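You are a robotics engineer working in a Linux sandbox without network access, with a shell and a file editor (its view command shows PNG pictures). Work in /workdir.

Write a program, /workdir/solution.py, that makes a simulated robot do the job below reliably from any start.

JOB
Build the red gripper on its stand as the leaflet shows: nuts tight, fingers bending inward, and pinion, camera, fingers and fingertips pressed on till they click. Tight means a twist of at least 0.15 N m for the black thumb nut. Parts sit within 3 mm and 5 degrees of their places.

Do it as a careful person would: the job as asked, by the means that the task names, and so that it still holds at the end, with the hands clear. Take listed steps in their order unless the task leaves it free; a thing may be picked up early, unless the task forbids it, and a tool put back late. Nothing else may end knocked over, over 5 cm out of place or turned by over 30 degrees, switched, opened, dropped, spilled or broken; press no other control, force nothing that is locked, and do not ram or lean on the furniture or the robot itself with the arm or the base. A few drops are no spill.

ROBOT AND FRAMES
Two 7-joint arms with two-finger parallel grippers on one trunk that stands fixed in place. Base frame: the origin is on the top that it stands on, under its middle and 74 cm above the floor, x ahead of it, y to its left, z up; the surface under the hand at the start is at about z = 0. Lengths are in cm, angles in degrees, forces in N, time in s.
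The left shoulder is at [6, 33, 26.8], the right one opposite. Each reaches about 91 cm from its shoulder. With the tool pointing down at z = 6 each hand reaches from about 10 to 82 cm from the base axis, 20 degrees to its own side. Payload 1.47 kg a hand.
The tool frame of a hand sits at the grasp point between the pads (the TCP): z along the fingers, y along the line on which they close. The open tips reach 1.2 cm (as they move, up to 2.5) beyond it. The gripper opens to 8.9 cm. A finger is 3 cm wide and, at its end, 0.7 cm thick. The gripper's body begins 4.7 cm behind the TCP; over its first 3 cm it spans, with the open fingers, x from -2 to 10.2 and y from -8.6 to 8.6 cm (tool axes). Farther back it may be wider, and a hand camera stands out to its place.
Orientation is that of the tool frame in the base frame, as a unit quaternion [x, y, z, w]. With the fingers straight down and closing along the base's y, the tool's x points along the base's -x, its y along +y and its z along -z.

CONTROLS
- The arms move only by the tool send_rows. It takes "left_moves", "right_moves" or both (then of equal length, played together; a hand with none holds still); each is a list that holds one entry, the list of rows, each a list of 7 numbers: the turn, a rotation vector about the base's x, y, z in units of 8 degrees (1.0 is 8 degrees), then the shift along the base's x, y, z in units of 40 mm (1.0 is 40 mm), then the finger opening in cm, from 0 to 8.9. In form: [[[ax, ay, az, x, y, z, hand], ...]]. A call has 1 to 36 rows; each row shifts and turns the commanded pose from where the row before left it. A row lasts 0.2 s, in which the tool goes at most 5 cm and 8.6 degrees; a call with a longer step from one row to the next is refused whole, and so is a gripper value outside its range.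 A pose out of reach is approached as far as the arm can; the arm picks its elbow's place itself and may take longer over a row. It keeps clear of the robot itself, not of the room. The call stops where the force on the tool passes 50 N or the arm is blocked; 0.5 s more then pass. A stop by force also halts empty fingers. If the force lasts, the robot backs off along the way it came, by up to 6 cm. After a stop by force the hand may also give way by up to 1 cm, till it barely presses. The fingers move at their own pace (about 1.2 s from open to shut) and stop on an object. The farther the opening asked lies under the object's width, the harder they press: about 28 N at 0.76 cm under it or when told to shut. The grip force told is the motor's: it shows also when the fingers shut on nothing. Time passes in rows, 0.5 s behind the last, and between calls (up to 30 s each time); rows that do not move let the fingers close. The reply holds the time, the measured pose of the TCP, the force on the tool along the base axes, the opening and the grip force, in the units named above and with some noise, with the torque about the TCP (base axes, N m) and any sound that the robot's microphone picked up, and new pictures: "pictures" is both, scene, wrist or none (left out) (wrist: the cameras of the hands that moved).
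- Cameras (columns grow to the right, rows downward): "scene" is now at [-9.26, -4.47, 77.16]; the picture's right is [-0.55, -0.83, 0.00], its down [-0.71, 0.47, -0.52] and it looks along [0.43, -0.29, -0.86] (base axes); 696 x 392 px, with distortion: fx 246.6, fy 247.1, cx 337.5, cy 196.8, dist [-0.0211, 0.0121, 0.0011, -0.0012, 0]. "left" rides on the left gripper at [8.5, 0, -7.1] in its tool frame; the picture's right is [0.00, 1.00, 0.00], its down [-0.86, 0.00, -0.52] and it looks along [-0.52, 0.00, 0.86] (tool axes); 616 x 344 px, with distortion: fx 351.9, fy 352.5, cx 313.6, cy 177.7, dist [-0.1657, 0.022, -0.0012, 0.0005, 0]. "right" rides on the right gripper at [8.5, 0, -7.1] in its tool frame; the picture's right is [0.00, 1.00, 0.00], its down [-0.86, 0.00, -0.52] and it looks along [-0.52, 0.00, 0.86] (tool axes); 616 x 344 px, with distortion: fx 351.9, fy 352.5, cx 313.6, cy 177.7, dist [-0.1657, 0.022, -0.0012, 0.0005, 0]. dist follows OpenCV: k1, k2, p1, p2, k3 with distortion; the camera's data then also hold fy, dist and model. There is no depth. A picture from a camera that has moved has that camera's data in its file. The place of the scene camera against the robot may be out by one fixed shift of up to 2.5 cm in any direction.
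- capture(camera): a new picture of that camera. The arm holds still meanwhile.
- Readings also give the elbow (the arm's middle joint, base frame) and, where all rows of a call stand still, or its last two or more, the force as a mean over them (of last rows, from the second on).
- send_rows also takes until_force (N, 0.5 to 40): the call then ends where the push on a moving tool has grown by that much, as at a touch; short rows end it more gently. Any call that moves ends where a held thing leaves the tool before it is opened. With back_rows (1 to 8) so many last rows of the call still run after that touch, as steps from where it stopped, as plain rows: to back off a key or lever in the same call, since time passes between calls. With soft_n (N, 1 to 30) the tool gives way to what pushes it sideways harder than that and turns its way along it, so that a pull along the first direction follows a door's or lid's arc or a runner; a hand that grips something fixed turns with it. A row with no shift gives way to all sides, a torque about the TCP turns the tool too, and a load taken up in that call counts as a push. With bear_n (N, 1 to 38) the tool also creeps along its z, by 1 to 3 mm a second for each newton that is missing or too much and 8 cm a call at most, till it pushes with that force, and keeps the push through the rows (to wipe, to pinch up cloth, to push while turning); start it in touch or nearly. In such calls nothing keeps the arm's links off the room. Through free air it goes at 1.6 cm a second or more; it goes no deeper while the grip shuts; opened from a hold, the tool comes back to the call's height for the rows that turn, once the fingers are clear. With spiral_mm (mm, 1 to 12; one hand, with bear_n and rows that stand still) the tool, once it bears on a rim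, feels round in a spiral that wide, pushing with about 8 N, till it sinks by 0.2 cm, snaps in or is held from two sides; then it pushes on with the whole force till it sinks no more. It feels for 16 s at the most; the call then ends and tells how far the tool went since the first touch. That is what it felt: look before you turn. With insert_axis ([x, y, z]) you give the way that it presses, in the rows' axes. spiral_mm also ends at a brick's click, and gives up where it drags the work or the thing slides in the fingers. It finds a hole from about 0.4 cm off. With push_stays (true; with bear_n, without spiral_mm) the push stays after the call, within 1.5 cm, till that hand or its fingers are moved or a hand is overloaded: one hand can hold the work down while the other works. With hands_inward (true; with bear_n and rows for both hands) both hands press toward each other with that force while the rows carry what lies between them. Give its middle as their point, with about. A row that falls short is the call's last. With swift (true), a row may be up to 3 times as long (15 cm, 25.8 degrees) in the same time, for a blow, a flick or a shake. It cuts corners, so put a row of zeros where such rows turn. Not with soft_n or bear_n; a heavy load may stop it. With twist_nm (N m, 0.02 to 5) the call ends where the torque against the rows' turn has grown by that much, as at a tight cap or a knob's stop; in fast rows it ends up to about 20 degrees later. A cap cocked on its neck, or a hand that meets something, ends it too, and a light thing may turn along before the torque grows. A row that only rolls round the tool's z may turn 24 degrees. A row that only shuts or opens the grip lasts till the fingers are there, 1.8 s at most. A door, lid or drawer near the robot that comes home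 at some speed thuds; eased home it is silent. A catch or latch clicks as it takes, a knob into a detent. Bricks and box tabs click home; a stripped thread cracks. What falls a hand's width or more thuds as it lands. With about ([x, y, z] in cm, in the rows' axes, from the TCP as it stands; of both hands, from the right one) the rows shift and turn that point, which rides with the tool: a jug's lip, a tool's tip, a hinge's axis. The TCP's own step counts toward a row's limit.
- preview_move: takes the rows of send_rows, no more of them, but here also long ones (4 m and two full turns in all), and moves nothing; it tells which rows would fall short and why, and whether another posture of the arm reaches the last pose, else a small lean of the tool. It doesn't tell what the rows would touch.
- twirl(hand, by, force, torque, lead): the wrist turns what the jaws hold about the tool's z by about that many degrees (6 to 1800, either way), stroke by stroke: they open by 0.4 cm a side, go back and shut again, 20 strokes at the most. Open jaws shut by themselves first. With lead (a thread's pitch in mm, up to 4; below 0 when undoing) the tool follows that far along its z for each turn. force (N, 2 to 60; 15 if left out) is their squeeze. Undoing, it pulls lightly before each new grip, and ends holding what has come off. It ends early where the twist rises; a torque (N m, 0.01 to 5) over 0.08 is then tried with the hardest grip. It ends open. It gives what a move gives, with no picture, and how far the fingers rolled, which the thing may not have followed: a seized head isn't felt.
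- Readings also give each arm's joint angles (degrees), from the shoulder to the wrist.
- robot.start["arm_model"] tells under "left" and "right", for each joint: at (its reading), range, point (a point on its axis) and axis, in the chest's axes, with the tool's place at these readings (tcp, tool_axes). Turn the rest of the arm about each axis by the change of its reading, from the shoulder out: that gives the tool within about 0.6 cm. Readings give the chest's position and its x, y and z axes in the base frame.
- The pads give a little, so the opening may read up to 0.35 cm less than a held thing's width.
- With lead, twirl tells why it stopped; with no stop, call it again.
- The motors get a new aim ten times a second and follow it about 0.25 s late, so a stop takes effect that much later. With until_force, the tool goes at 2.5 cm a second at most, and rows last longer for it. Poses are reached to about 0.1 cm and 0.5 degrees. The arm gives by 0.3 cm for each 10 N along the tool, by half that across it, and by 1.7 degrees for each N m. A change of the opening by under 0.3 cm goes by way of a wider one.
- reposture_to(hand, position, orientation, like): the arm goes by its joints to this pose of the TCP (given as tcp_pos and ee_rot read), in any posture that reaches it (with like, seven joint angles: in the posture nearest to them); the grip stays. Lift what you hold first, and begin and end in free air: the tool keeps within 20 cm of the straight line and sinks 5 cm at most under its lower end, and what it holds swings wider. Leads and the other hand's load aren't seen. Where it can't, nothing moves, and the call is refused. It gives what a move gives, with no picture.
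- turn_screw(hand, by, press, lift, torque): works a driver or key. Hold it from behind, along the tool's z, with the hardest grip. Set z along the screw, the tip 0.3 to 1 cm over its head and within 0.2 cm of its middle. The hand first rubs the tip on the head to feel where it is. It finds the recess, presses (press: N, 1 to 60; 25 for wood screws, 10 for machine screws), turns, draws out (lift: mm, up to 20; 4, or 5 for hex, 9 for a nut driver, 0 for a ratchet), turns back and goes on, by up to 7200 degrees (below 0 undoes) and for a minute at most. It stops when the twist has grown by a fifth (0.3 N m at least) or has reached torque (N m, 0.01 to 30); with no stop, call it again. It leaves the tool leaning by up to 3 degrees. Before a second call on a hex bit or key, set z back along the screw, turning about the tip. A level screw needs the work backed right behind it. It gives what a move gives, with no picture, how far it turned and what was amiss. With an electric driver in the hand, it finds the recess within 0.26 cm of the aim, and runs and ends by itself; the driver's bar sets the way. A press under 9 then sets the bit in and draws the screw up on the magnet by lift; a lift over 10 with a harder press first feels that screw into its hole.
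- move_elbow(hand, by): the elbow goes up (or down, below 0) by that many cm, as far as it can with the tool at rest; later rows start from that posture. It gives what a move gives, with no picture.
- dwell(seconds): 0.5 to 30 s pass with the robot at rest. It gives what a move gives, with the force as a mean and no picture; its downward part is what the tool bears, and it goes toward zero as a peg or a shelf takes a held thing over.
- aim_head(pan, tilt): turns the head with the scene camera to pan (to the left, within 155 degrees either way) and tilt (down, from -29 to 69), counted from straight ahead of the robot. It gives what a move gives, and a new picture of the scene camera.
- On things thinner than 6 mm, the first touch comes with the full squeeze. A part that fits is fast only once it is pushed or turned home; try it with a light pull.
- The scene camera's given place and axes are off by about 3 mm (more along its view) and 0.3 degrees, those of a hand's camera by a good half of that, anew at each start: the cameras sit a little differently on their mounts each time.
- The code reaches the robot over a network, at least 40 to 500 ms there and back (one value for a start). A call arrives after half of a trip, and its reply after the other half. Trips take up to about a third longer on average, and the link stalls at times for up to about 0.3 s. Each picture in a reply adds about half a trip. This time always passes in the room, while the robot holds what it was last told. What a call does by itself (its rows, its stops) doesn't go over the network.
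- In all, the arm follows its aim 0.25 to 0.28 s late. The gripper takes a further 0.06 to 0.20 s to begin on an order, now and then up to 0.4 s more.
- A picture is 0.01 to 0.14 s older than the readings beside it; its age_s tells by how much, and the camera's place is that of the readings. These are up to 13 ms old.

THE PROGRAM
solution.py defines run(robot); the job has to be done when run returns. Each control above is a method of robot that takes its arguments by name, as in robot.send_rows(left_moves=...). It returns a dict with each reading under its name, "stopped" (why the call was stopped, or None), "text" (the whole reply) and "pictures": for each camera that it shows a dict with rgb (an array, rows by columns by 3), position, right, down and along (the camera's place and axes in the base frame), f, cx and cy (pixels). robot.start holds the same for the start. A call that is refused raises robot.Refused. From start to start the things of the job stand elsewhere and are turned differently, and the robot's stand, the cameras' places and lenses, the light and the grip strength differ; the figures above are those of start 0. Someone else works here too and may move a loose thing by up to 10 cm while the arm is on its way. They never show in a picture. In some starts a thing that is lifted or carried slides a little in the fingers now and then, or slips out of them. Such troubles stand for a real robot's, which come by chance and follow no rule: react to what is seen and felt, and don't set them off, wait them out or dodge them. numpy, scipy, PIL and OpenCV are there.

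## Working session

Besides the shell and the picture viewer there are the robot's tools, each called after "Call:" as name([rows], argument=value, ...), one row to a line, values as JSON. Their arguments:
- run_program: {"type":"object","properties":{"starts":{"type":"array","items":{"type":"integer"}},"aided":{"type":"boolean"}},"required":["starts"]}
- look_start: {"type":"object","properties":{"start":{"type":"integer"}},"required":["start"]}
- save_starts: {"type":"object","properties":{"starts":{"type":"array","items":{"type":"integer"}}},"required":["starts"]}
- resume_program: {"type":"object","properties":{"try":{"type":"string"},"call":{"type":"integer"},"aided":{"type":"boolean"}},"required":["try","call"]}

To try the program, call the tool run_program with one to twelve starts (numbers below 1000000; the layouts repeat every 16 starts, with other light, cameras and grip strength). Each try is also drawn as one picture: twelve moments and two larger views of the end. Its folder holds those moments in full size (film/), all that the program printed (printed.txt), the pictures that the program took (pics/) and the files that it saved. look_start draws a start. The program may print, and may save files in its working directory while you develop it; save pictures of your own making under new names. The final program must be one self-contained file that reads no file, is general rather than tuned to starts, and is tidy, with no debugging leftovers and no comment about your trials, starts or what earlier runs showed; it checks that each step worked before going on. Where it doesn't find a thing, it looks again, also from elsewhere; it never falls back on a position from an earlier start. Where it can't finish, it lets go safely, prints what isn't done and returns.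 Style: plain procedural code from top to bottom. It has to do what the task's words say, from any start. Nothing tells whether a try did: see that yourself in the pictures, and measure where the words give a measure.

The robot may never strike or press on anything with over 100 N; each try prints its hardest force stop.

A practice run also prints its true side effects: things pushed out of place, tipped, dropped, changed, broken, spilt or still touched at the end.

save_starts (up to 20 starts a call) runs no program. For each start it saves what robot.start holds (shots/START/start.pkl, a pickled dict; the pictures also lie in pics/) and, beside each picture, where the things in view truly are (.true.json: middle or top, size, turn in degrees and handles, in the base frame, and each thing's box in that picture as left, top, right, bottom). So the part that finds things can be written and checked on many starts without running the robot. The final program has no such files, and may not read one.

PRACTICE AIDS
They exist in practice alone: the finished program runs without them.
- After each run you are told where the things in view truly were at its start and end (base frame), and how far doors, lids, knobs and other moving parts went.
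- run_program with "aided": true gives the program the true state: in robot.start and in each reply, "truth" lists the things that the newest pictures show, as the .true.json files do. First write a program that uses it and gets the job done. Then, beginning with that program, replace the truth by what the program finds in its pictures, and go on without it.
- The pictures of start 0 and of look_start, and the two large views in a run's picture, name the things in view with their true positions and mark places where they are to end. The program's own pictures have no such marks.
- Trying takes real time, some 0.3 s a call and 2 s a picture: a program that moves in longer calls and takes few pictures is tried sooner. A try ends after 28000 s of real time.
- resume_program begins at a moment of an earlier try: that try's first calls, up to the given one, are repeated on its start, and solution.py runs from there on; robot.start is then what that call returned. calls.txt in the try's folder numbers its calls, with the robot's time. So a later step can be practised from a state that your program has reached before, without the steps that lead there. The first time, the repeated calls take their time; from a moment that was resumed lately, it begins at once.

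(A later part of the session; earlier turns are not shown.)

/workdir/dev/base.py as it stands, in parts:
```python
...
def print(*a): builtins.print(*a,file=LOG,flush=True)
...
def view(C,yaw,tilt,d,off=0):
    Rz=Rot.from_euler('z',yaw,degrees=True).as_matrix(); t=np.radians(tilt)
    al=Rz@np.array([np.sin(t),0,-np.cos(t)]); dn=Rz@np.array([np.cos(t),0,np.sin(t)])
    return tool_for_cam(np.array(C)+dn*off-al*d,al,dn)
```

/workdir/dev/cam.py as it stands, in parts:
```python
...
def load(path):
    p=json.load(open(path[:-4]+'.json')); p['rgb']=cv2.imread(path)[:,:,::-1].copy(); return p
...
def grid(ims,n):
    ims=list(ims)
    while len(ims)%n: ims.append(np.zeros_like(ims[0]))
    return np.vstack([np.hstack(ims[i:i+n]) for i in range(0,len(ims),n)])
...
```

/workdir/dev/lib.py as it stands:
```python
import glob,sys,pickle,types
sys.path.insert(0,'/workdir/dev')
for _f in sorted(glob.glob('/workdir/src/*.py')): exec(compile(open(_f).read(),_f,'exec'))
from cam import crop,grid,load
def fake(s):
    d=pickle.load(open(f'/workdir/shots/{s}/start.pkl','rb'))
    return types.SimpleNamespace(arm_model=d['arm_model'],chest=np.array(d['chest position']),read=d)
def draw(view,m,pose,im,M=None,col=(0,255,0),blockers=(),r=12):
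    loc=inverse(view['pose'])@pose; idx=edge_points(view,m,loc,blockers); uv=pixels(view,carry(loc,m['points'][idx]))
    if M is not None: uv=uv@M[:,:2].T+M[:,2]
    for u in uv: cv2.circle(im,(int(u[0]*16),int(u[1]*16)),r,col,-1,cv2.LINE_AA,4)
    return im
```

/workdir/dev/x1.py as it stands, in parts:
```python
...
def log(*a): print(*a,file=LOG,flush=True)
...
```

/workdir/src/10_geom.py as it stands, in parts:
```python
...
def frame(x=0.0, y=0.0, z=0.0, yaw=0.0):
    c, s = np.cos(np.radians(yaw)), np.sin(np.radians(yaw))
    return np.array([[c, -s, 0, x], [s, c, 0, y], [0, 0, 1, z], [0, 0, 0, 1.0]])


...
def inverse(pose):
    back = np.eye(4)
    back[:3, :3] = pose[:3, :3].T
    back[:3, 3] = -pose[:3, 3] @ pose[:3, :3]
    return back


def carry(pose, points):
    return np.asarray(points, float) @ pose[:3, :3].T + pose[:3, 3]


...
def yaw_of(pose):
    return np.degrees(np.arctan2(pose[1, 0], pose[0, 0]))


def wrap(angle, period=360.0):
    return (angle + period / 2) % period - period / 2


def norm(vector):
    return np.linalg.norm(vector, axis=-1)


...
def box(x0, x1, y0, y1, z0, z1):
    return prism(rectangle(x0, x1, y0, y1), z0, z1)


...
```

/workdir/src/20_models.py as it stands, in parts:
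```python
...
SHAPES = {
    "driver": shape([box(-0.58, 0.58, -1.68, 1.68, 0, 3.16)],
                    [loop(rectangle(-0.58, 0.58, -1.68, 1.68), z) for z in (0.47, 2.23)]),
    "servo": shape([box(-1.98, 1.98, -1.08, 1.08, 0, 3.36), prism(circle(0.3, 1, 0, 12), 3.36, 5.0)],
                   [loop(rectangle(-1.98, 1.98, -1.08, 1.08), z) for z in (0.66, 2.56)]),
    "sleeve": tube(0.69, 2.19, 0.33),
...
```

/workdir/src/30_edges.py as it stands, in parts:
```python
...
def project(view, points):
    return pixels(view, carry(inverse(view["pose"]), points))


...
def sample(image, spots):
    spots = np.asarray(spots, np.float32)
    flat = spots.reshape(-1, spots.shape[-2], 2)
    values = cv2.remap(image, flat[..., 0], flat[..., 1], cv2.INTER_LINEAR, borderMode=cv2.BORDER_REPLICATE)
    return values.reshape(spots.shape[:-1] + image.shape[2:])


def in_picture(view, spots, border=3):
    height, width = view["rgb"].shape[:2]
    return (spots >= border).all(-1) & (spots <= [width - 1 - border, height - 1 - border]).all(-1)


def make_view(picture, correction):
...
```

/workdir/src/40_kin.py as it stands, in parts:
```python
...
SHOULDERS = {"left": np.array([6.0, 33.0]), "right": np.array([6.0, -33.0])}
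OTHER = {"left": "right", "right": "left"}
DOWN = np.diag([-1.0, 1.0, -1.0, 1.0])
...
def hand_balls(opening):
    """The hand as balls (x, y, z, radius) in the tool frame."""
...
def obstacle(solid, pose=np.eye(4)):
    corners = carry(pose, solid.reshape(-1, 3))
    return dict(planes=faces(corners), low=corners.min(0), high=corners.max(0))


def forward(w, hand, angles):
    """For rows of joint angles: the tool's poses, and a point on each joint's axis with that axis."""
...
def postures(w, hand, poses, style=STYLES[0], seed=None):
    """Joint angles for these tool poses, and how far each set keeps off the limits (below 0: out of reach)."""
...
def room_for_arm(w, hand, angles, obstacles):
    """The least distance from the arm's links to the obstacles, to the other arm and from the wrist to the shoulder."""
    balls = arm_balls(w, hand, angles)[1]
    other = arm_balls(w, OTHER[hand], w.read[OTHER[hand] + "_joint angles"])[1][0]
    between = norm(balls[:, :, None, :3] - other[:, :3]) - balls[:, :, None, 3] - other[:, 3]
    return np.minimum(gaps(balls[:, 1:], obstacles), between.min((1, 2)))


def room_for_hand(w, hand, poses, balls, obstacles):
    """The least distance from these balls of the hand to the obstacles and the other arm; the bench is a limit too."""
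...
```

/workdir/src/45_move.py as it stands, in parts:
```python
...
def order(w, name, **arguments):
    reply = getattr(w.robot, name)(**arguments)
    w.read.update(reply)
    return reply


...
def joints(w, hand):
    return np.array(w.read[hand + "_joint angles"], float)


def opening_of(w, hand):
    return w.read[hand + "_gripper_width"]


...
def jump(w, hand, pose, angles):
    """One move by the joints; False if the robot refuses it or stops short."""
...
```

View /workdir/start0/pics/000_scene.png

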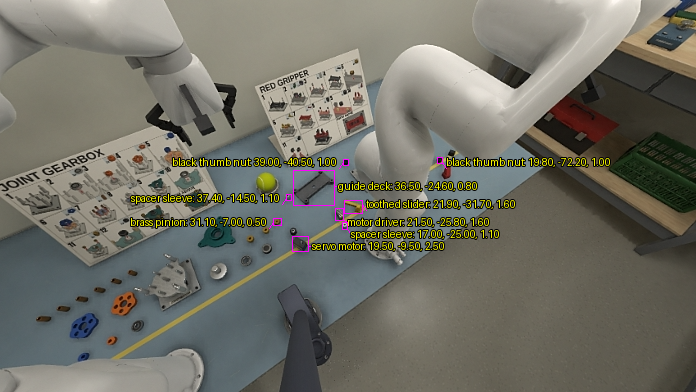

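```bash
cd /workdir && cat dev/cam.py && sed -n 1,40p dev/layouts.txt && ls shots/0 shots/0/pics runs/005_start1 v | head -80 && python -c "
import pickle
for s in range(16):
    d=pickle.load(open(f'shots/{s}/start.pkl','rb'))
    print(s,d['left_tcp_pos'],d['right_tcp_pos'],d['head pan, tilt'],d['chest position'], [round(x) for x in d['left_joint angles']], [round(x) for x in d['right_joint angles']])
print(d['arm_model']['left']['range'])
"
```

```text
import numpy as np, cv2, json, pickle
def Kof(p): return np.array([[p['f'],0,p['cx']],[0,p.get('fy',p['f']),p['cy']],[0,0,1.]])
def Rof(p): return np.array([p['right'],p['down'],p['along']],float)
def project(p,X):
    X=np.asarray(X,float); c=(X-np.asarray(p['position']))@Rof(p).T
    x=c[...,0]/c[...,2]; y=c[...,1]/c[...,2]
    k1,k2,p1,p2,k3=p['dist']; r2=x*x+y*y; g=1+r2*(k1+r2*(k2+r2*k3))
    u=x*g+2*p1*x*y+p2*(r2+2*x*x); v=y*g+p1*(r2+2*y*y)+2*p2*x*y
    return np.stack([p['f']*u+p['cx'],p['fy']*v+p['cy']],-1)
def ray(p,uv):
    uv=np.asarray(uv,float).reshape(-1,1,2)
    n=cv2.undistortPointsIter(uv,Kof(p),np.asarray(p['dist'],float),None,None,(3,50,1e-9)).reshape(-1,2)
    return np.c_[n,np.ones(len(n))]@Rof(p)
def onplane(p,uv,z=0):
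    d=ray(p,uv); o=np.asarray(p['position']); return o+d*((z-o[2])/d[:,2])[:,None]
def load(path):
    p=json.load(open(path[:-4]+'.json')); p['rgb']=cv2.imread(path)[:,:,::-1].copy(); return p
def tri(obs):
    A=np.zeros((3,3));b=np.zeros(3)
    for p,uv in obs:
        d=ray(p,uv)[0]; d/=np.linalg.norm(d); M=np.eye(3)-np.outer(d,d); A+=M; b+=M@np.asarray(p['position'])
    return np.linalg.solve(A,b)
def crop(p,C,half,size=360,flip=True,gamma=1.0):
    uv=project(p,np.array(C,float)); d=np.linalg.norm(np.array(C)-p['position']); s=size/(2*half*p['f']/d)
    sg=-s if flip else s
    M=np.array([[sg,0,size/2-sg*uv[0]],[0,sg,size/2-sg*uv[1]]])
    im=cv2.warpAffine(p['rgb'][:,:,::-1],M,(size,size),flags=cv2.INTER_CUBIC)
    if gamma!=1: im=(255*(im/255.)**gamma).astype(np.uint8)
    return np.ascontiguousarray(im),M
def grid(ims,n):
    ims=list(ims)
    while len(ims)%n: ims.append(np.zeros_like(ims[0]))
    return np.vstack([np.hstack(ims[i:i+n]) for i in range(0,len(ims),n)])
def rect(p,O,ex,ey,xr,yr,s=50,gamma=0.7,step=1.0):
    X,Y=np.meshgrid(np.arange(xr[0],xr[1],1/s),np.arange(yr[1],yr[0],-1/s))
    uv=project(p,np.array(O)+X[...,None]*np.array(ex)+Y[...,None]*np.array(ey)).astype(np.float32)
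    im=cv2.remap(p['rgb'][:,:,::-1],uv[...,0],uv[...,1],cv2.INTER_CUBIC); im=(255*(im/255.)**gamma).astype(np.uint8)
    ov=im.copy()
    for x in np.arange(np.ceil(xr[0]/step)*step,xr[1],step):
        c=int(round((x-xr[0])*s)); cv2.line(ov,(c,0),(c,9999),(0,0,255) if abs(x)<1e-6 else (0,255,255),1); cv2.putText(im,f'{x:g}',(c+2,10),0,.35,(255,0,0),1)
    for y in np.arange(np.ceil(yr[0]/step)*step,yr[1],step):
        c=int(round((yr[1]-y)*s)); cv2.line(ov,(0,c),(9999,c),(0,0,255) if abs(y)<1e-6 else (0,255,255),1); cv2.putText(im,f'{y:g}',(2,c-2),0,.35,(255,0,0),1)
    return cv2.addWeighted(im,.75,ov,.25,0)
0 [39.06, -2.84, 38.15] [0.0, 1.0, 0.0, 0.0] [6.81, -73.05, 36.09] [0.0, 1.0, 0.0, 0.0] [-33.6, 58.8] [0.0, -0.01, 26.79] [1.0, -0.0004, 0.0] (392, 696, 3) (344, 616, 3) 351.9 351.9
1 [35.78, 40.87, 37.47] [0.001, 1.0, 0.0, 0.0] [39.0, 3.4, 31.86] [0.0, 1.0, 0.0, 0.0] [2.8, 66.0] [0.0, -0.02, 26.82] [1.0, -0.0004, 0.0] (392, 696, 3) (344, 616, 3) 351.9 351.9
2 [37.5, 27.14, 34.43] [0.0, 1.0, 0.0, 0.0] [31.73, -4.58, 38.41] [0.0, 1.0, 0.0, 0.0] [12.3, 63.2] [-0.01, 0.01, 26.8] [1.0, -0.0004, 0.0] (392, 696, 3) (344, 616, 3) 351.9 351.9
3 [46.23, 1.92, 34.51] [0.0, 1.0, 0.0, 0.0] [20.29, -70.41, 34.47] [0.0, 1.0, 0.0, 0.0] [-22.9, 61.0] [-0.0, -0.0, 26.81] [1.0, 0.0, 0.0] (392, 696, 3) (344, 616, 3) 351.9 351.9
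4 [40.05, 50.04, 32.12] [0.0, 1.0, 0.0, 0.0] [38.89, 4.72, 30.93] [0.001, 1.0, 0.0, 0.0] [24.5, 64.8] [-0.01, -0.01, 26.78] [1.0, -0.0004, 0.0] (392, 696, 3) (344, 616, 3) 351.9 351.9
5 [32.39, 39.52, 36.35] [0.0, 1.0, 0.0, 0.0] [38.68, 6.08, 32.73] [0.0, 1.0, 0.0, 0.0] [9.6, 67.4] [0.02, 0.0, 26.8] [1.0, 0.0, 0.0] (392, 696, 3) (344, 616, 3) 351.9 351.9
6 [31.85, -3.43, 38.76] [0.0, 1.0, 0.0, 0.0] [6.82, -73.05, 34.44] [0.0, 1.0, 0.0, 0.0] [-30.7, 61.8] [0.0, 0.0, 26.82] [1.0, 0.0, 0.0] (392, 696, 3) (344, 616, 3) 351.9 351.9
7 [35.3, 37.66, 33.46] [0.0, 1.0, 0.0, 0.0] [38.89, 4.53, 27.99] [0.0, 1.0, 0.0, 0.0] [19.6, 65.6] [-0.02, -0.01, 26.8] [1.0, 0.0, 0.0] (392, 696, 3) (344, 616, 3) 351.9 351.9
8 [36.4, 45.83, 32.45] [0.0, 1.0, 0.0, 0.0] [38.9, 4.63, 29.91] [0.0, 1.0, 0.0, 0.0] [15.8, 67.9] [0.01, -0.0, 26.81] [1.0, 0.0, 0.0] (392, 696, 3) (344, 616, 3) 351.9 351.9
9 [31.68, -4.86, 37.95] [0.0, 1.0, 0.0, 0.0] [6.81, -73.04, 32.27] [0.0, 1.0, 0.0, 0.0] [-50.4, 58.2] [-0.01, -0.0, 26.8] [1.0, -0.0004, 0.0] (392, 696, 3) (344, 616, 3) 351.9 351.9
10 [36.06, 50.67, 37.03] [0.0, 1.0, 0.0, 0.0] [31.61, 5.29, 37.09] [0.0, 1.0, 0.0, 0.0] [20.9, 66.0] [-0.0, 0.01, 26.8] [1.0, 0.0, 0.0] (392, 696, 3) (344, 616, 3) 351.9 351.9
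11 [34.25, 38.51, 36.18] [0.0, 1.0, 0.0, 0.0] [38.91, 4.53, 33.36] [0.001, 1.0, 0.0, 0.0] [22.1, 66.2] [0.0, -0.0, 26.81] [1.0, -0.0004, 0.0] (392, 696, 3) (344, 616, 3) 351.9 351.9
12 [45.06, 46.74, 38.09] [0.0, 1.0, 0.0, 0.0] [46.25, 1.5, 34.54] [0.0, 1.0, 0.0, 0.0] [7.1, 65.3] [-0.02, -0.01, 26.78] [1.0, -0.0004, 0.0] (392, 696, 3) (344, 616, 3) 351.9 351.9
13 [38.64, -6.27, 33.87] [0.0, 1.0, 0.0, 0.0] [35.7, -42.9, 37.81] [0.0, 1.0, 0.0, 0.0] [-22.0, 61.4] [0.01, 0.01, 26.81] [1.0, 0.0, 0.0] (392, 696, 3) (344, 616, 3) 351.9 351.9
14 [37.64, 50.08, 29.49] [0.001, 1.0, 0.0, 0.001] [39.16, -0.17, 38.55] [0.001, 1.0, 0.0, 0.0] [9.5, 69.3] [0.02, -0.01, 26.8] [1.0, -0.0004, 0.0] (392, 696, 3) (344, 616, 3) 351.9 351.9
15 [37.35, 52.08, 35.94] [0.0, 1.0, 0.0, 0.0] [45.54, 8.28, 29.97] [0.0, 1.0, 0.0, 0.0] [0.6, 68.8] [0.0, -0.01, 26.81] [1.0, 0.0, 0.0] (392, 696, 3) (344, 616, 3) 351.9 351.9
--- 0
   black thumb nut [10.4, -42.2, 1.0] [2.0, 2.0, 2.0] -1.0 0 
   black thumb nut [19.8, -72.2, 1.0] [2.0, 2.0, 2.0] 57.0 0 
   black thumb nut [36.0, -55.4, 1.0] [2.0, 2.0, 2.0] -125.0 0 
   black thumb nut [39.0, -40.5, 1.0] [2.0, 2.0, 2.0] 45.0 0 
   brass pinion [31.1, -7.0, 0.5] [2.0, 2.0, 0.9] 81.0 0 
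   gripper finger [20.4, -57.9, 2.9] [2.8, 2.2, 5.8] -70.0 0 
   guide deck [36.5, -24.6, 0.8] [14.0, 7.8, 1.6] -79.0 0 
   motor driver [21.5, -25.8, 1.6] [1.2, 3.4, 3.2] 85.0 0 
   servo motor [19.5, -9.5, 2.5] [4.0, 2.2, 5.0] -153.0 0 
   slotted cover [29.6, -90.4, 0.7] [14.0, 7.8, 1.4] -5.0 0 
   spacer sleeve [9.6, -46.5, 1.1] [1.4, 1.4, 2.2] 87.0 0 
   spacer sleeve [17.0, -25.0, 1.1] [1.4, 1.4, 2.2] 29.0 0 
   spacer sleeve [22.5, -42.8, 1.1] [1.4, 1.4, 2.2] 40.0 0 
   spacer sleeve [37.4, -14.5, 1.1] [1.4, 1.4, 2.2] -113.0 0 
   toothed slider [21.9, -31.7, 1.6] [6.5, 2.9, 3.1] 37.0 0 
   toothed slider [43.5, -71.9, 1.6] [6.5, 2.9, 3.1] 148.0 0 
--- 1
   black thumb nut [12.5, 23.5, 1.0] [2.0, 2.0, 2.0] -150.0 0 
   black thumb nut [19.1, 6.0, 1.0] [2.0, 2.0, 2.0] -164.0 0 
   black thumb nut [23.5, -27.6, 1.0] [2.0, 2.0, 2.0] -173.0 0 
   black thumb nut [28.0, -16.0, 1.0] [2.0, 2.0, 2.0] 85.0 0 
   brass pinion [39.1, 16.6, 0.5] [2.0, 2.0, 0.9] 148.0 0 
   gripper finger [11.9, 6.8, 2.9] [2.8, 2.2, 5.8] -147.0 0 
runs/005_start1:
calls.txt
film
film.png
pics
printed.txt
solution.py

shots/0:
pics
start.pkl

shots/0/pics:
000_left.json
000_left.png
000_left.true.json
000_right.json
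000_right.png
000_right.true.json
000_scene.json
000_scene.png
000_scene.true.json

v:
a.png
b.png
c.png
sc0.png
sc1.png
sc2.png
sc3.png
0 [39.06, -2.84, 38.15] [6.81, -73.05, 36.09] [-33.6, 58.8] [0.0, -0.01, 26.79] [41, 3, 7, 88, 0, 89, -132] [-88, -15, -1, 110, 0, 84, 91]
1 [35.78, 40.87, 37.47] [39.0, 3.4, 31.86] [2.8, 66.0] [0.0, -0.02, 26.82] [-51, -36, 24, 122, 14, 92, 149] [43, 2, 5, 99, 0, 78, -132]
2 [37.5, 27.14, 34.43] [31.73, -4.58, 38.41] [12.3, 63.2] [-0.01, 0.01, 26.8] [39, -33, -20, 126, -11, 86, -158] [41, -17, 6, 109, 2, 88, -134]
3 [46.23, 1.92, 34.51] [20.29, -70.41, 34.47] [-22.9, 61.0] [-0.0, -0.0, 26.81] [24, 6, 14, 90, -2, 84, -141] [-66, -15, -3, 114, -1, 82, 112]
4 [40.05, 50.04, 32.12] [38.89, 4.72, 30.93] [24.5, 64.8] [-0.01, -0.01, 26.78] [-60, -22, 28, 121, 10, 79, 144] [45, 4, 4, 99, 0, 77, -131]
5 [32.39, 39.52, 36.35] [38.68, 6.08, 32.73] [9.6, 67.4] [0.02, 0.0, 26.8] [-43, -42, 18, 128, 12, 93, 151] [46, 6, 4, 94, 0, 80, -130]
6 [31.85, -3.43, 38.76] [6.82, -73.05, 34.44] [-30.7, 61.8] [0.0, 0.0, 26.82] [33, -5, 20, 96, 2, 89, -127] [-79, -15, -8, 114, -2, 82, 93]
7 [35.3, 37.66, 33.46] [38.89, 4.53, 27.99] [19.6, 65.6] [-0.02, -0.01, 26.8] [-49, -42, 27, 130, 18, 88, 151] [44, 4, 5, 104, 0, 72, -131]
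8 [36.4, 45.83, 32.45] [38.9, 4.63, 29.91] [15.8, 67.9] [0.01, -0.0, 26.81] [-52, -32, 22, 128, 12, 82, 145] [46, 4, 3, 100, 0, 76, -131]
9 [31.68, -4.86, 37.95] [6.81, -73.04, 32.27] [-50.4, 58.2] [-0.01, -0.0, 26.8] [50, -3, 6, 96, 0, 88, -124] [-88, -15, -1, 117, 0, 78, 92]
10 [36.06, 50.67, 37.03] [31.61, 5.29, 37.09] [20.9, 66.0] [-0.0, 0.01, 26.8] [-62, -27, 23, 117, 10, 88, 139] [51, -3, 5, 97, 0, 86, -124]
11 [34.25, 38.51, 36.18] [38.91, 4.53, 33.36] [22.1, 66.2] [0.0, -0.0, 26.81] [-49, -42, 24, 126, 16, 93, 150] [45, 4, 4, 95, 0, 81, -131]
12 [45.06, 46.74, 38.09] [46.25, 1.5, 34.54] [7.1, 65.3] [-0.02, -0.01, 26.78] [-53, -14, 29, 104, 6, 88, 155] [33, 11, 9, 84, -2, 85, -138]
13 [38.64, -6.27, 33.87] [35.7, -42.9, 37.81] [-22.0, 61.4] [0.01, 0.01, 26.81] [46, 6, 4, 91, 0, 82, -129] [-54, -35, 24, 120, 14, 92, 146]
14 [37.64, 50.08, 29.49] [39.16, -0.17, 38.55] [9.5, 69.3] [0.02, -0.01, 26.8] [-60, -26, 26, 128, 12, 76, 141] [40, -1, 4, 92, 0, 89, -135]
15 [37.35, 52.08, 35.94] [45.54, 8.28, 29.97] [0.6, 68.8] [0.0, -0.01, 26.81] [-45, -22, 11, 116, 4, 85, 145] [43, 19, 4, 81, -1, 80, -133]
[[-175.0, 175.0], [-116.0, 118.0], [-175.0, 175.0], [-3.0, 181.0], [-175.0, 175.0], [-95.0, 178.0], [-175.0, 175.0]]
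```

```bash
cd /workdir && cat > dev/t1.py <<'EOF'
exec(open('/workdir/dev/lib.py').read())
ims=[]
for s in (0,5,7,8,10,15,3,12,14):
    w=fake(s); v=make_view(w.read['pictures']['scene'],np.eye(4))
    X,Y=np.meshgrid(np.arange(110,-60,-.5),np.arange(130,-130,-.5),indexing='ij')
    P=np.dstack([X,Y,0*X]); uv=project(v,P); ok=in_picture(v,uv)
    im=sample(v['rgb'],uv)*ok[...,None]
    ims.append(im[:,:,::-1])
cv2.imwrite('v/a.png',grid(ims,3))
for s in range(16):
    w=fake(s); out=[]
    for c in ('scene','left','right'):
        r=w.read['pictures'][c]['rgb'].reshape(-1,3).astype(float); m=(r[:,2]>r[:,0]*1.15)
        out.append((np.median(r[m],0) if m.any() else 0,round(m.mean(),2)))
    print(s,out)
EOF
python dev/t1.py
```

```text
0 [(array([ 94., 106., 111.]), np.float64(0.2)), (array([115., 133., 142.]), np.float64(0.44)), (array([120., 139., 146.]), np.float64(0.65))]
1 [(array([105., 119., 128.]), np.float64(0.17)), (array([114., 138., 146.]), np.float64(0.48)), (array([114., 135., 142.]), np.float64(0.51))]
2 [(array([123., 141., 144.]), np.float64(0.23)), (array([111., 128., 128.]), np.float64(0.04)), (array([39., 44., 49.]), np.float64(0.0))]
3 [(array([100., 116., 122.]), np.float64(0.25)), (array([103., 122., 129.]), np.float64(0.45)), (array([ 90., 113., 123.]), np.float64(0.53))]
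4 [(array([105., 129., 143.]), np.float64(0.3)), (array([33., 70., 67.]), np.float64(0.02)), (array([ 95., 115., 126.]), np.float64(0.46))]
5 [(array([ 90., 110., 124.]), np.float64(0.35)), (array([105., 126., 145.]), np.float64(0.69)), (array([107., 131., 147.]), np.float64(0.46))]
6 [(array([117., 132., 139.]), np.float64(0.24)), (array([137., 158., 165.]), np.float64(0.48)), (array([163., 184., 190.]), np.float64(0.41))]
7 [(array([ 94., 112., 121.]), np.float64(0.26)), (array([101., 127., 142.]), np.float64(0.75)), (array([ 98., 118., 128.]), np.float64(0.42))]
8 [(array([ 82., 102., 112.]), np.float64(0.28)), (array([ 99., 125., 142.]), np.float64(0.76)), (array([ 84., 104., 115.]), np.float64(0.46))]
9 [(array([ 96., 121., 136.]), np.float64(0.27)), (array([ 96., 122., 138.]), np.float64(0.64)), (array([128., 156., 170.]), np.float64(0.65))]
10 [(array([ 97., 113., 120.]), np.float64(0.25)), (array([120., 141., 153.]), np.float64(0.63)), (array([126., 144., 150.]), np.float64(0.45))]
11 [(array([ 95., 107., 110.]), np.float64(0.04)), (array([121., 138., 140.]), np.float64(0.11)), (array([104., 125., 131.]), np.float64(0.46))]
12 [(array([ 91., 108., 115.]), np.float64(0.31)), (array([112., 132., 140.]), np.float64(0.43)), (array([ 96., 113., 121.]), np.float64(0.42))]
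13 [(array([105., 124., 133.]), np.float64(0.27)), (array([110., 134., 148.]), np.float64(0.49)), (array([116., 139., 149.]), np.float64(0.51))]
14 [(array([ 95., 113., 117.]), np.float64(0.28)), (array([109., 131., 136.]), np.float64(0.48)), (array([106., 126., 125.]), np.float64(0.28))]
15 [(array([ 97., 110., 116.]), np.float64(0.16)), (array([117., 139., 148.]), np.float64(0.65)), (array([115., 134., 143.]), np.float64(0.46))]
```

View /workdir/v/a.png

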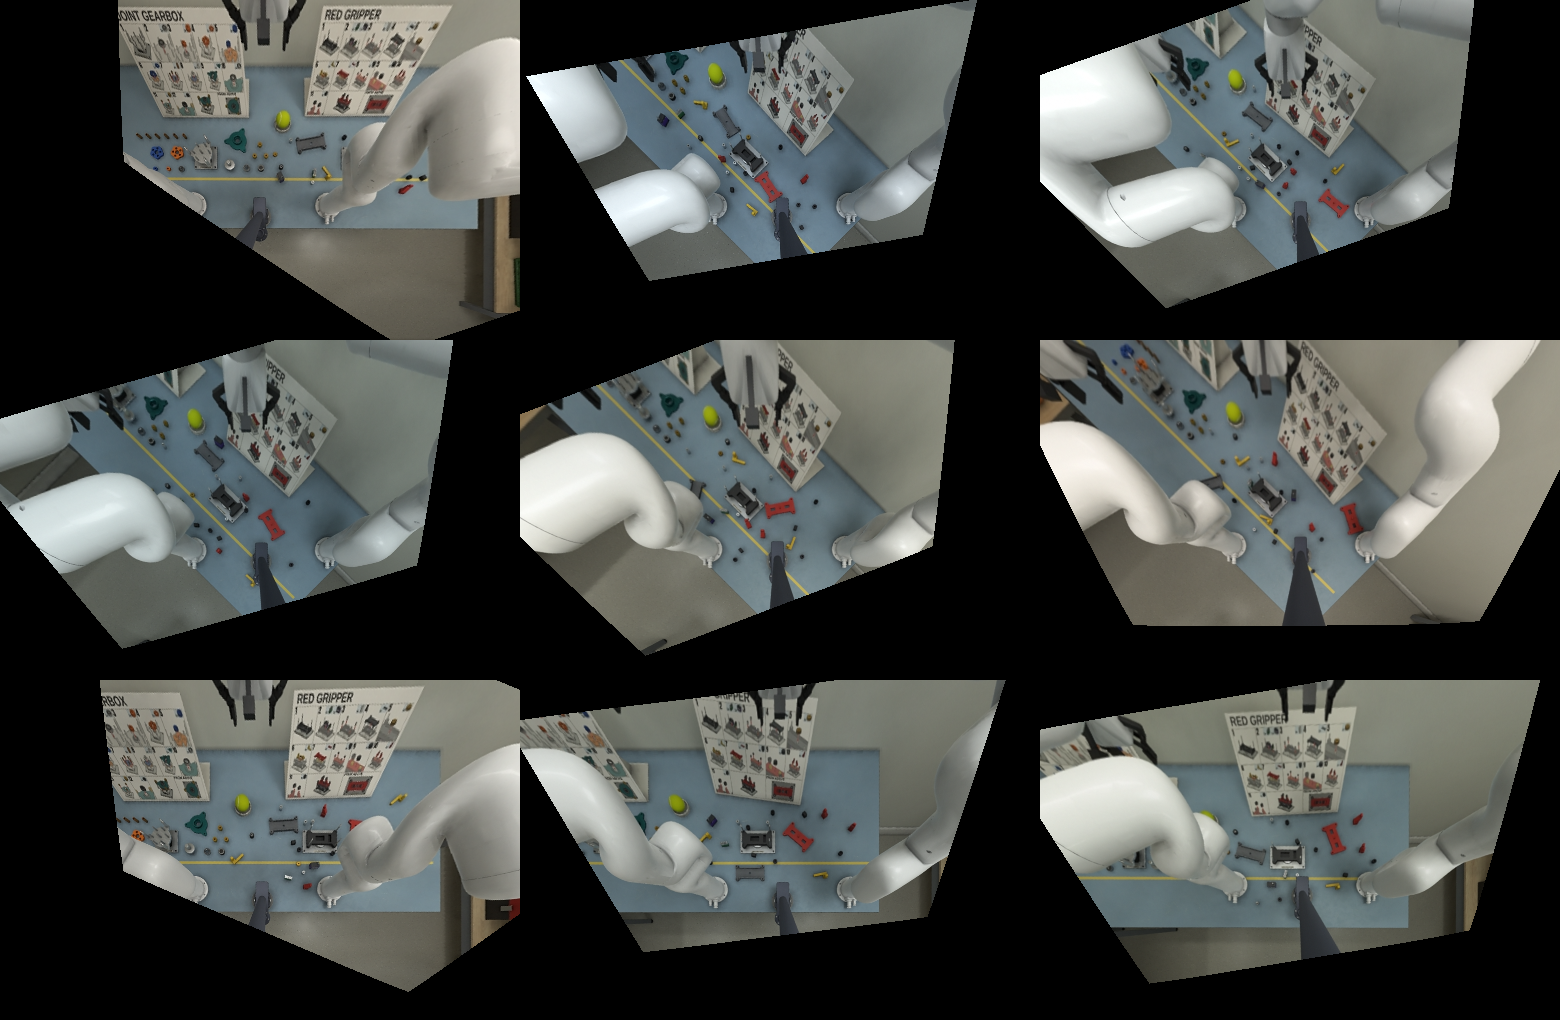

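```bash
cd /workdir && cat > src/47_travel.py <<'EOF'
# ---------------------------------------------------------------- finding a way for the arm

def surroundings(w, skip=None):
    return w.fixed + [part for thing in w.things if thing is not skip for part in thing["obstacles"]]


def load_balls(w, hand):
    """The hand at its present opening, with what it holds."""
    balls = hand_balls(opening_of(w, hand))
    if w.held and w.held["hand"] == hand:
        inside = SHAPES[w.held["kind"]]["points"][::6]
        balls = np.vstack([balls, np.c_[carry(w.held["in_hand"], inside), np.full(len(inside), 0.3)]])
    return balls


def room_at(w, hand, angles, balls, obstacles):
    poses = forward(w, hand, angles)[0]
    return np.minimum(room_for_arm(w, hand, angles, obstacles), room_for_hand(w, hand, poses, balls, obstacles))


def leg_is_free(w, hand, start, end, balls, obstacles):
    """Whether the joints can turn straight from one posture to the other; the ends may be tight, the middle not."""
    angles = np.linspace(start, end, 3 + int(np.abs(end - start).max() / 2.5))
    room = room_at(w, hand, angles, balls, obstacles)
    places = forward(w, hand, angles)[0][:, :3, 3]
    needed = np.minimum(room[0] + 0.1 * norm(places - places[0]), room[-1] + 0.1 * norm(places - places[-1]))
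    return bool((room >= np.minimum(needed - 0.4, 2.0)).all()) and places[:, 2].min() > places[[0, -1], 2].min() - 4


def way_point(w, hand, angles, height, radius):
    """The posture at this one's bearing and wrist roll with the tool upright, at this height and at most this far out."""
    pose = forward(w, hand, angles)[0][0]
    out = pose[:2, 3] - 20 * pose[:2, 2] - SHOULDERS[hand]
    place = SHOULDERS[hand] + out * np.clip(norm(out), 27, radius) / norm(out)
    yaw = np.degrees(np.arctan2(-pose[0, 1], pose[1, 1]))
    found, spare = postures(w, hand, frame(*place, max(height, pose[2, 3]), yaw) @ DOWN)
    found[0, 6] = np.clip(angles[6] + wrap(found[0, 6] - angles[6]) if abs(angles[4]) < 60 else found[0, 6], -170, 170)
    return found[0] if spare[0] > -50 and 20 < found[0, 3] < 178 else None


def find_way(w, hand, end):
    """Postures to pass through on the way to the end posture, or None."""
    start, balls, obstacles = joints(w, hand), load_balls(w, hand), surroundings(w)
    ways = [[]]
    for height, radius in [(0, 70), (16, 70), (23, 70), (32, 66), (23, 35), (33, 45), (36, 33), (45, 27), (58, 27)]:
        first, last = (way_point(w, hand, angles, height, radius) for angles in (start, end))
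        ways += [[first], [last], [first, last]]
        if height > 30 and first is not None and last is not None:
            ways += [[first, np.r_[first[:6], last[6]], last], [first, np.r_[last[:6], first[6]], last]]
    known = {}
    for way in ways:
        if any(angles is None for angles in way):
            continue
        if way and room_at(w, hand, np.array(way), balls, obstacles).min() < 1.5:
            continue
        for a, b in zip([start] + way, way + [end]):
            key = (a.round().tobytes(), b.round().tobytes())
            if key not in known:
                known[key] = leg_is_free(w, hand, a, b, balls, obstacles)
            if not known[key]:
                break
        else:
            return way + [end]
    return None


def travel(w, hand, pose, angles):
    """Takes the tool through free air to this pose, with the arm at these angles."""
    way = find_way(w, hand, angles)
    if way is None:
        return False
    for start, end in zip([joints(w, hand)] + way, way):
        count = int(np.ceil(np.abs((end - start) * [1, 0.5, 1, 0.5, 0.7, 0.5, 0.2]).max() / 75))
        for step in np.linspace(start, end, count + 1)[1:-1] if end is angles else np.linspace(start, end, count + 1)[1:]:
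            if not jump(w, hand, forward(w, hand, step)[0][0], step):
                return False
    return jump(w, hand, pose, angles)


def park(w, hand):
    """Swings the arm as far to its own side as the room allows."""
    side, balls, obstacles = 1 if hand == "left" else -1, load_balls(w, hand), surroundings(w)
    poses = [frame(*SHOULDERS[hand], 38, side * bearing) @ frame(31) @ DOWN @ frame(yaw=turn)
             for bearing in range(-50, 111, 10) for turn in [0]]
    angles = postures(w, hand, [pose @ frame(yaw=180) for pose in poses])[0]
    free = room_at(w, hand, angles, balls, w.fixed) > 3.5
    k = np.abs(angles[:, 0] - joints(w, hand)[0]).argmin()
    while k + 1 < len(poses) and (free[k + 1] or not free[:k + 1].any()):
        k += 1
    for k in range(k, -1, -1):
        if free[k] and travel(w, hand, poses[k] @ frame(yaw=180), angles[k]):
            return True
    return False


def use_arm(w, hand):
    """Gets the other arm out of the way."""
    if w.busy != hand and OTHER[hand] not in w.parked:
        if park(w, OTHER[hand]):
            w.parked.add(OTHER[hand])
    w.parked.discard(hand)
    w.busy = hand
EOF
cat > src/50_bench.py <<'EOF'
# ---------------------------------------------------------------- the bench, the wall and the leaflets

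def shades(rgb, blur):
    """Brightness and two colour differences, all as logarithms."""
    red, green, blue = np.moveaxis(np.log(cv2.GaussianBlur(rgb.astype(np.float32), (0, 0), blur) + 8), -1, 0)
    return np.dstack([(red + green + blue) / 3, blue - red, green - (red + blue) / 2])


def find_bench(w):
    """The bench's frame (y toward the wall) and its bounds, from the head's camera."""
    pictures = [w.robot.start["pictures"]["scene"]]
    pictures += [order(w, "aim_head", pan=pan, tilt=62)["pictures"]["scene"] for pan in (60, -60, 0)]
    w.overviews = [make_view(picture, np.eye(4)) for picture in pictures]
    grid = np.dstack([*np.mgrid[-70:131, -140:141], np.zeros((201, 281))])
    front = (norm(grid - [15, 0, 0]) < 25) & (grid[..., 0] > 3)
    spots = [project(view, grid) for view in w.overviews]
    seen = [in_picture(view, at) & (carry(inverse(view["pose"]), grid)[..., 2] > 20) for view, at in zip(w.overviews, spots)]
    maps = [sample(shades(view["rgb"], 1.2), at) for view, at in zip(w.overviews, spots)]
    near = np.vstack([shade[front & inside] for shade, inside in zip(maps, seen)])
    colour = np.median(near[near[:, 1] > np.percentile(near[:, 1], 55)], axis=0)
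    votes = sum(inside * np.where((np.abs(shade - colour) < [0.55, 0.11, 0.05]).all(-1), 1, -0.6)
                for shade, inside in zip(maps, seen))
    top = cv2.morphologyEx(np.uint8(votes > 0), cv2.MORPH_OPEN, np.ones((3, 3), np.uint8))
    labels, stats = cv2.connectedComponentsWithStats(cv2.dilate(top, np.ones((5, 5), np.uint8)))[1:3]
    points = grid[(top > 0) & (stats[labels, cv2.CC_STAT_AREA] > 500)]
    bounds = {yaw: np.percentile(carry(inverse(frame(yaw=yaw)), points)[:, :2], [0.15, 99.85], axis=0)
              for yaw in range(-170, -10)}
    yaw = min(bounds, key=lambda yaw: bounds[yaw][1, 1] - bounds[yaw][0, 1])
    w.bench, w.bounds = frame(yaw=yaw), bounds[yaw]
    w.fixed.append(obstacle(box(-300, 300, w.bounds[1, 1] - 2, 400, -10, 300), w.bench))
    return top, grid


def on_bench(w, points, margin=0.0):
    local = carry(inverse(w.bench), points)[..., :2]
    return ((local > w.bounds[0] + margin) & (local < w.bounds[1] - margin)).all(-1)
EOF
cat > dev/t2.py <<'EOF'
exec(open('/workdir/dev/lib.py').read())
ims=[]
for s in range(16):
    w=fake(s); w.fixed=[]
    w.robot=types.SimpleNamespace(start=w.read,aim_head=lambda **k:dict(pictures=w.read['pictures']))
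    top,g=find_bench(w); print(s,yaw_of(w.bench),w.bounds.round().ravel())
    im=np.dstack([top*255,on_bench(w,g)*80,0*top]).astype(np.uint8)[::-1,::-1]; ims.append(im)
cv2.imwrite('v/a.png',grid(ims,4))
EOF
python dev/t2.py
```

```text
0 -90.0 [-70.  -3. 108.  76.]
1 -90.0 [-123.   -5.   47.   74.]
2 -90.0 [-139.   -6.   47.   74.]
3 -90.0 [-72.  -5.  89.  75.]
4 -90.0 [-140.  -10.   41.   70.]
5 -132.0 [-113.  -24.   28.   56.]
6 -90.0 [-60.  -4.  89.  77.]
7 -135.0 [-113.  -25.   27.   54.]
8 -135.0 [-112.  -25.   28.   54.]
9 -130.0 [-61.  -0.  76.  74.]
10 -135.0 [-132.  -27.   26.   54.]
11 -90.0 [-91. -10.  43.  70.]
12 -90.0 [-98.  -5.  49.  75.]
13 -90.0 [-67.  -5.  87.  75.]
14 -90.0 [-106.  -13.   54.   67.]
15 -134.0 [-163.  -23.   27.   56.]
```

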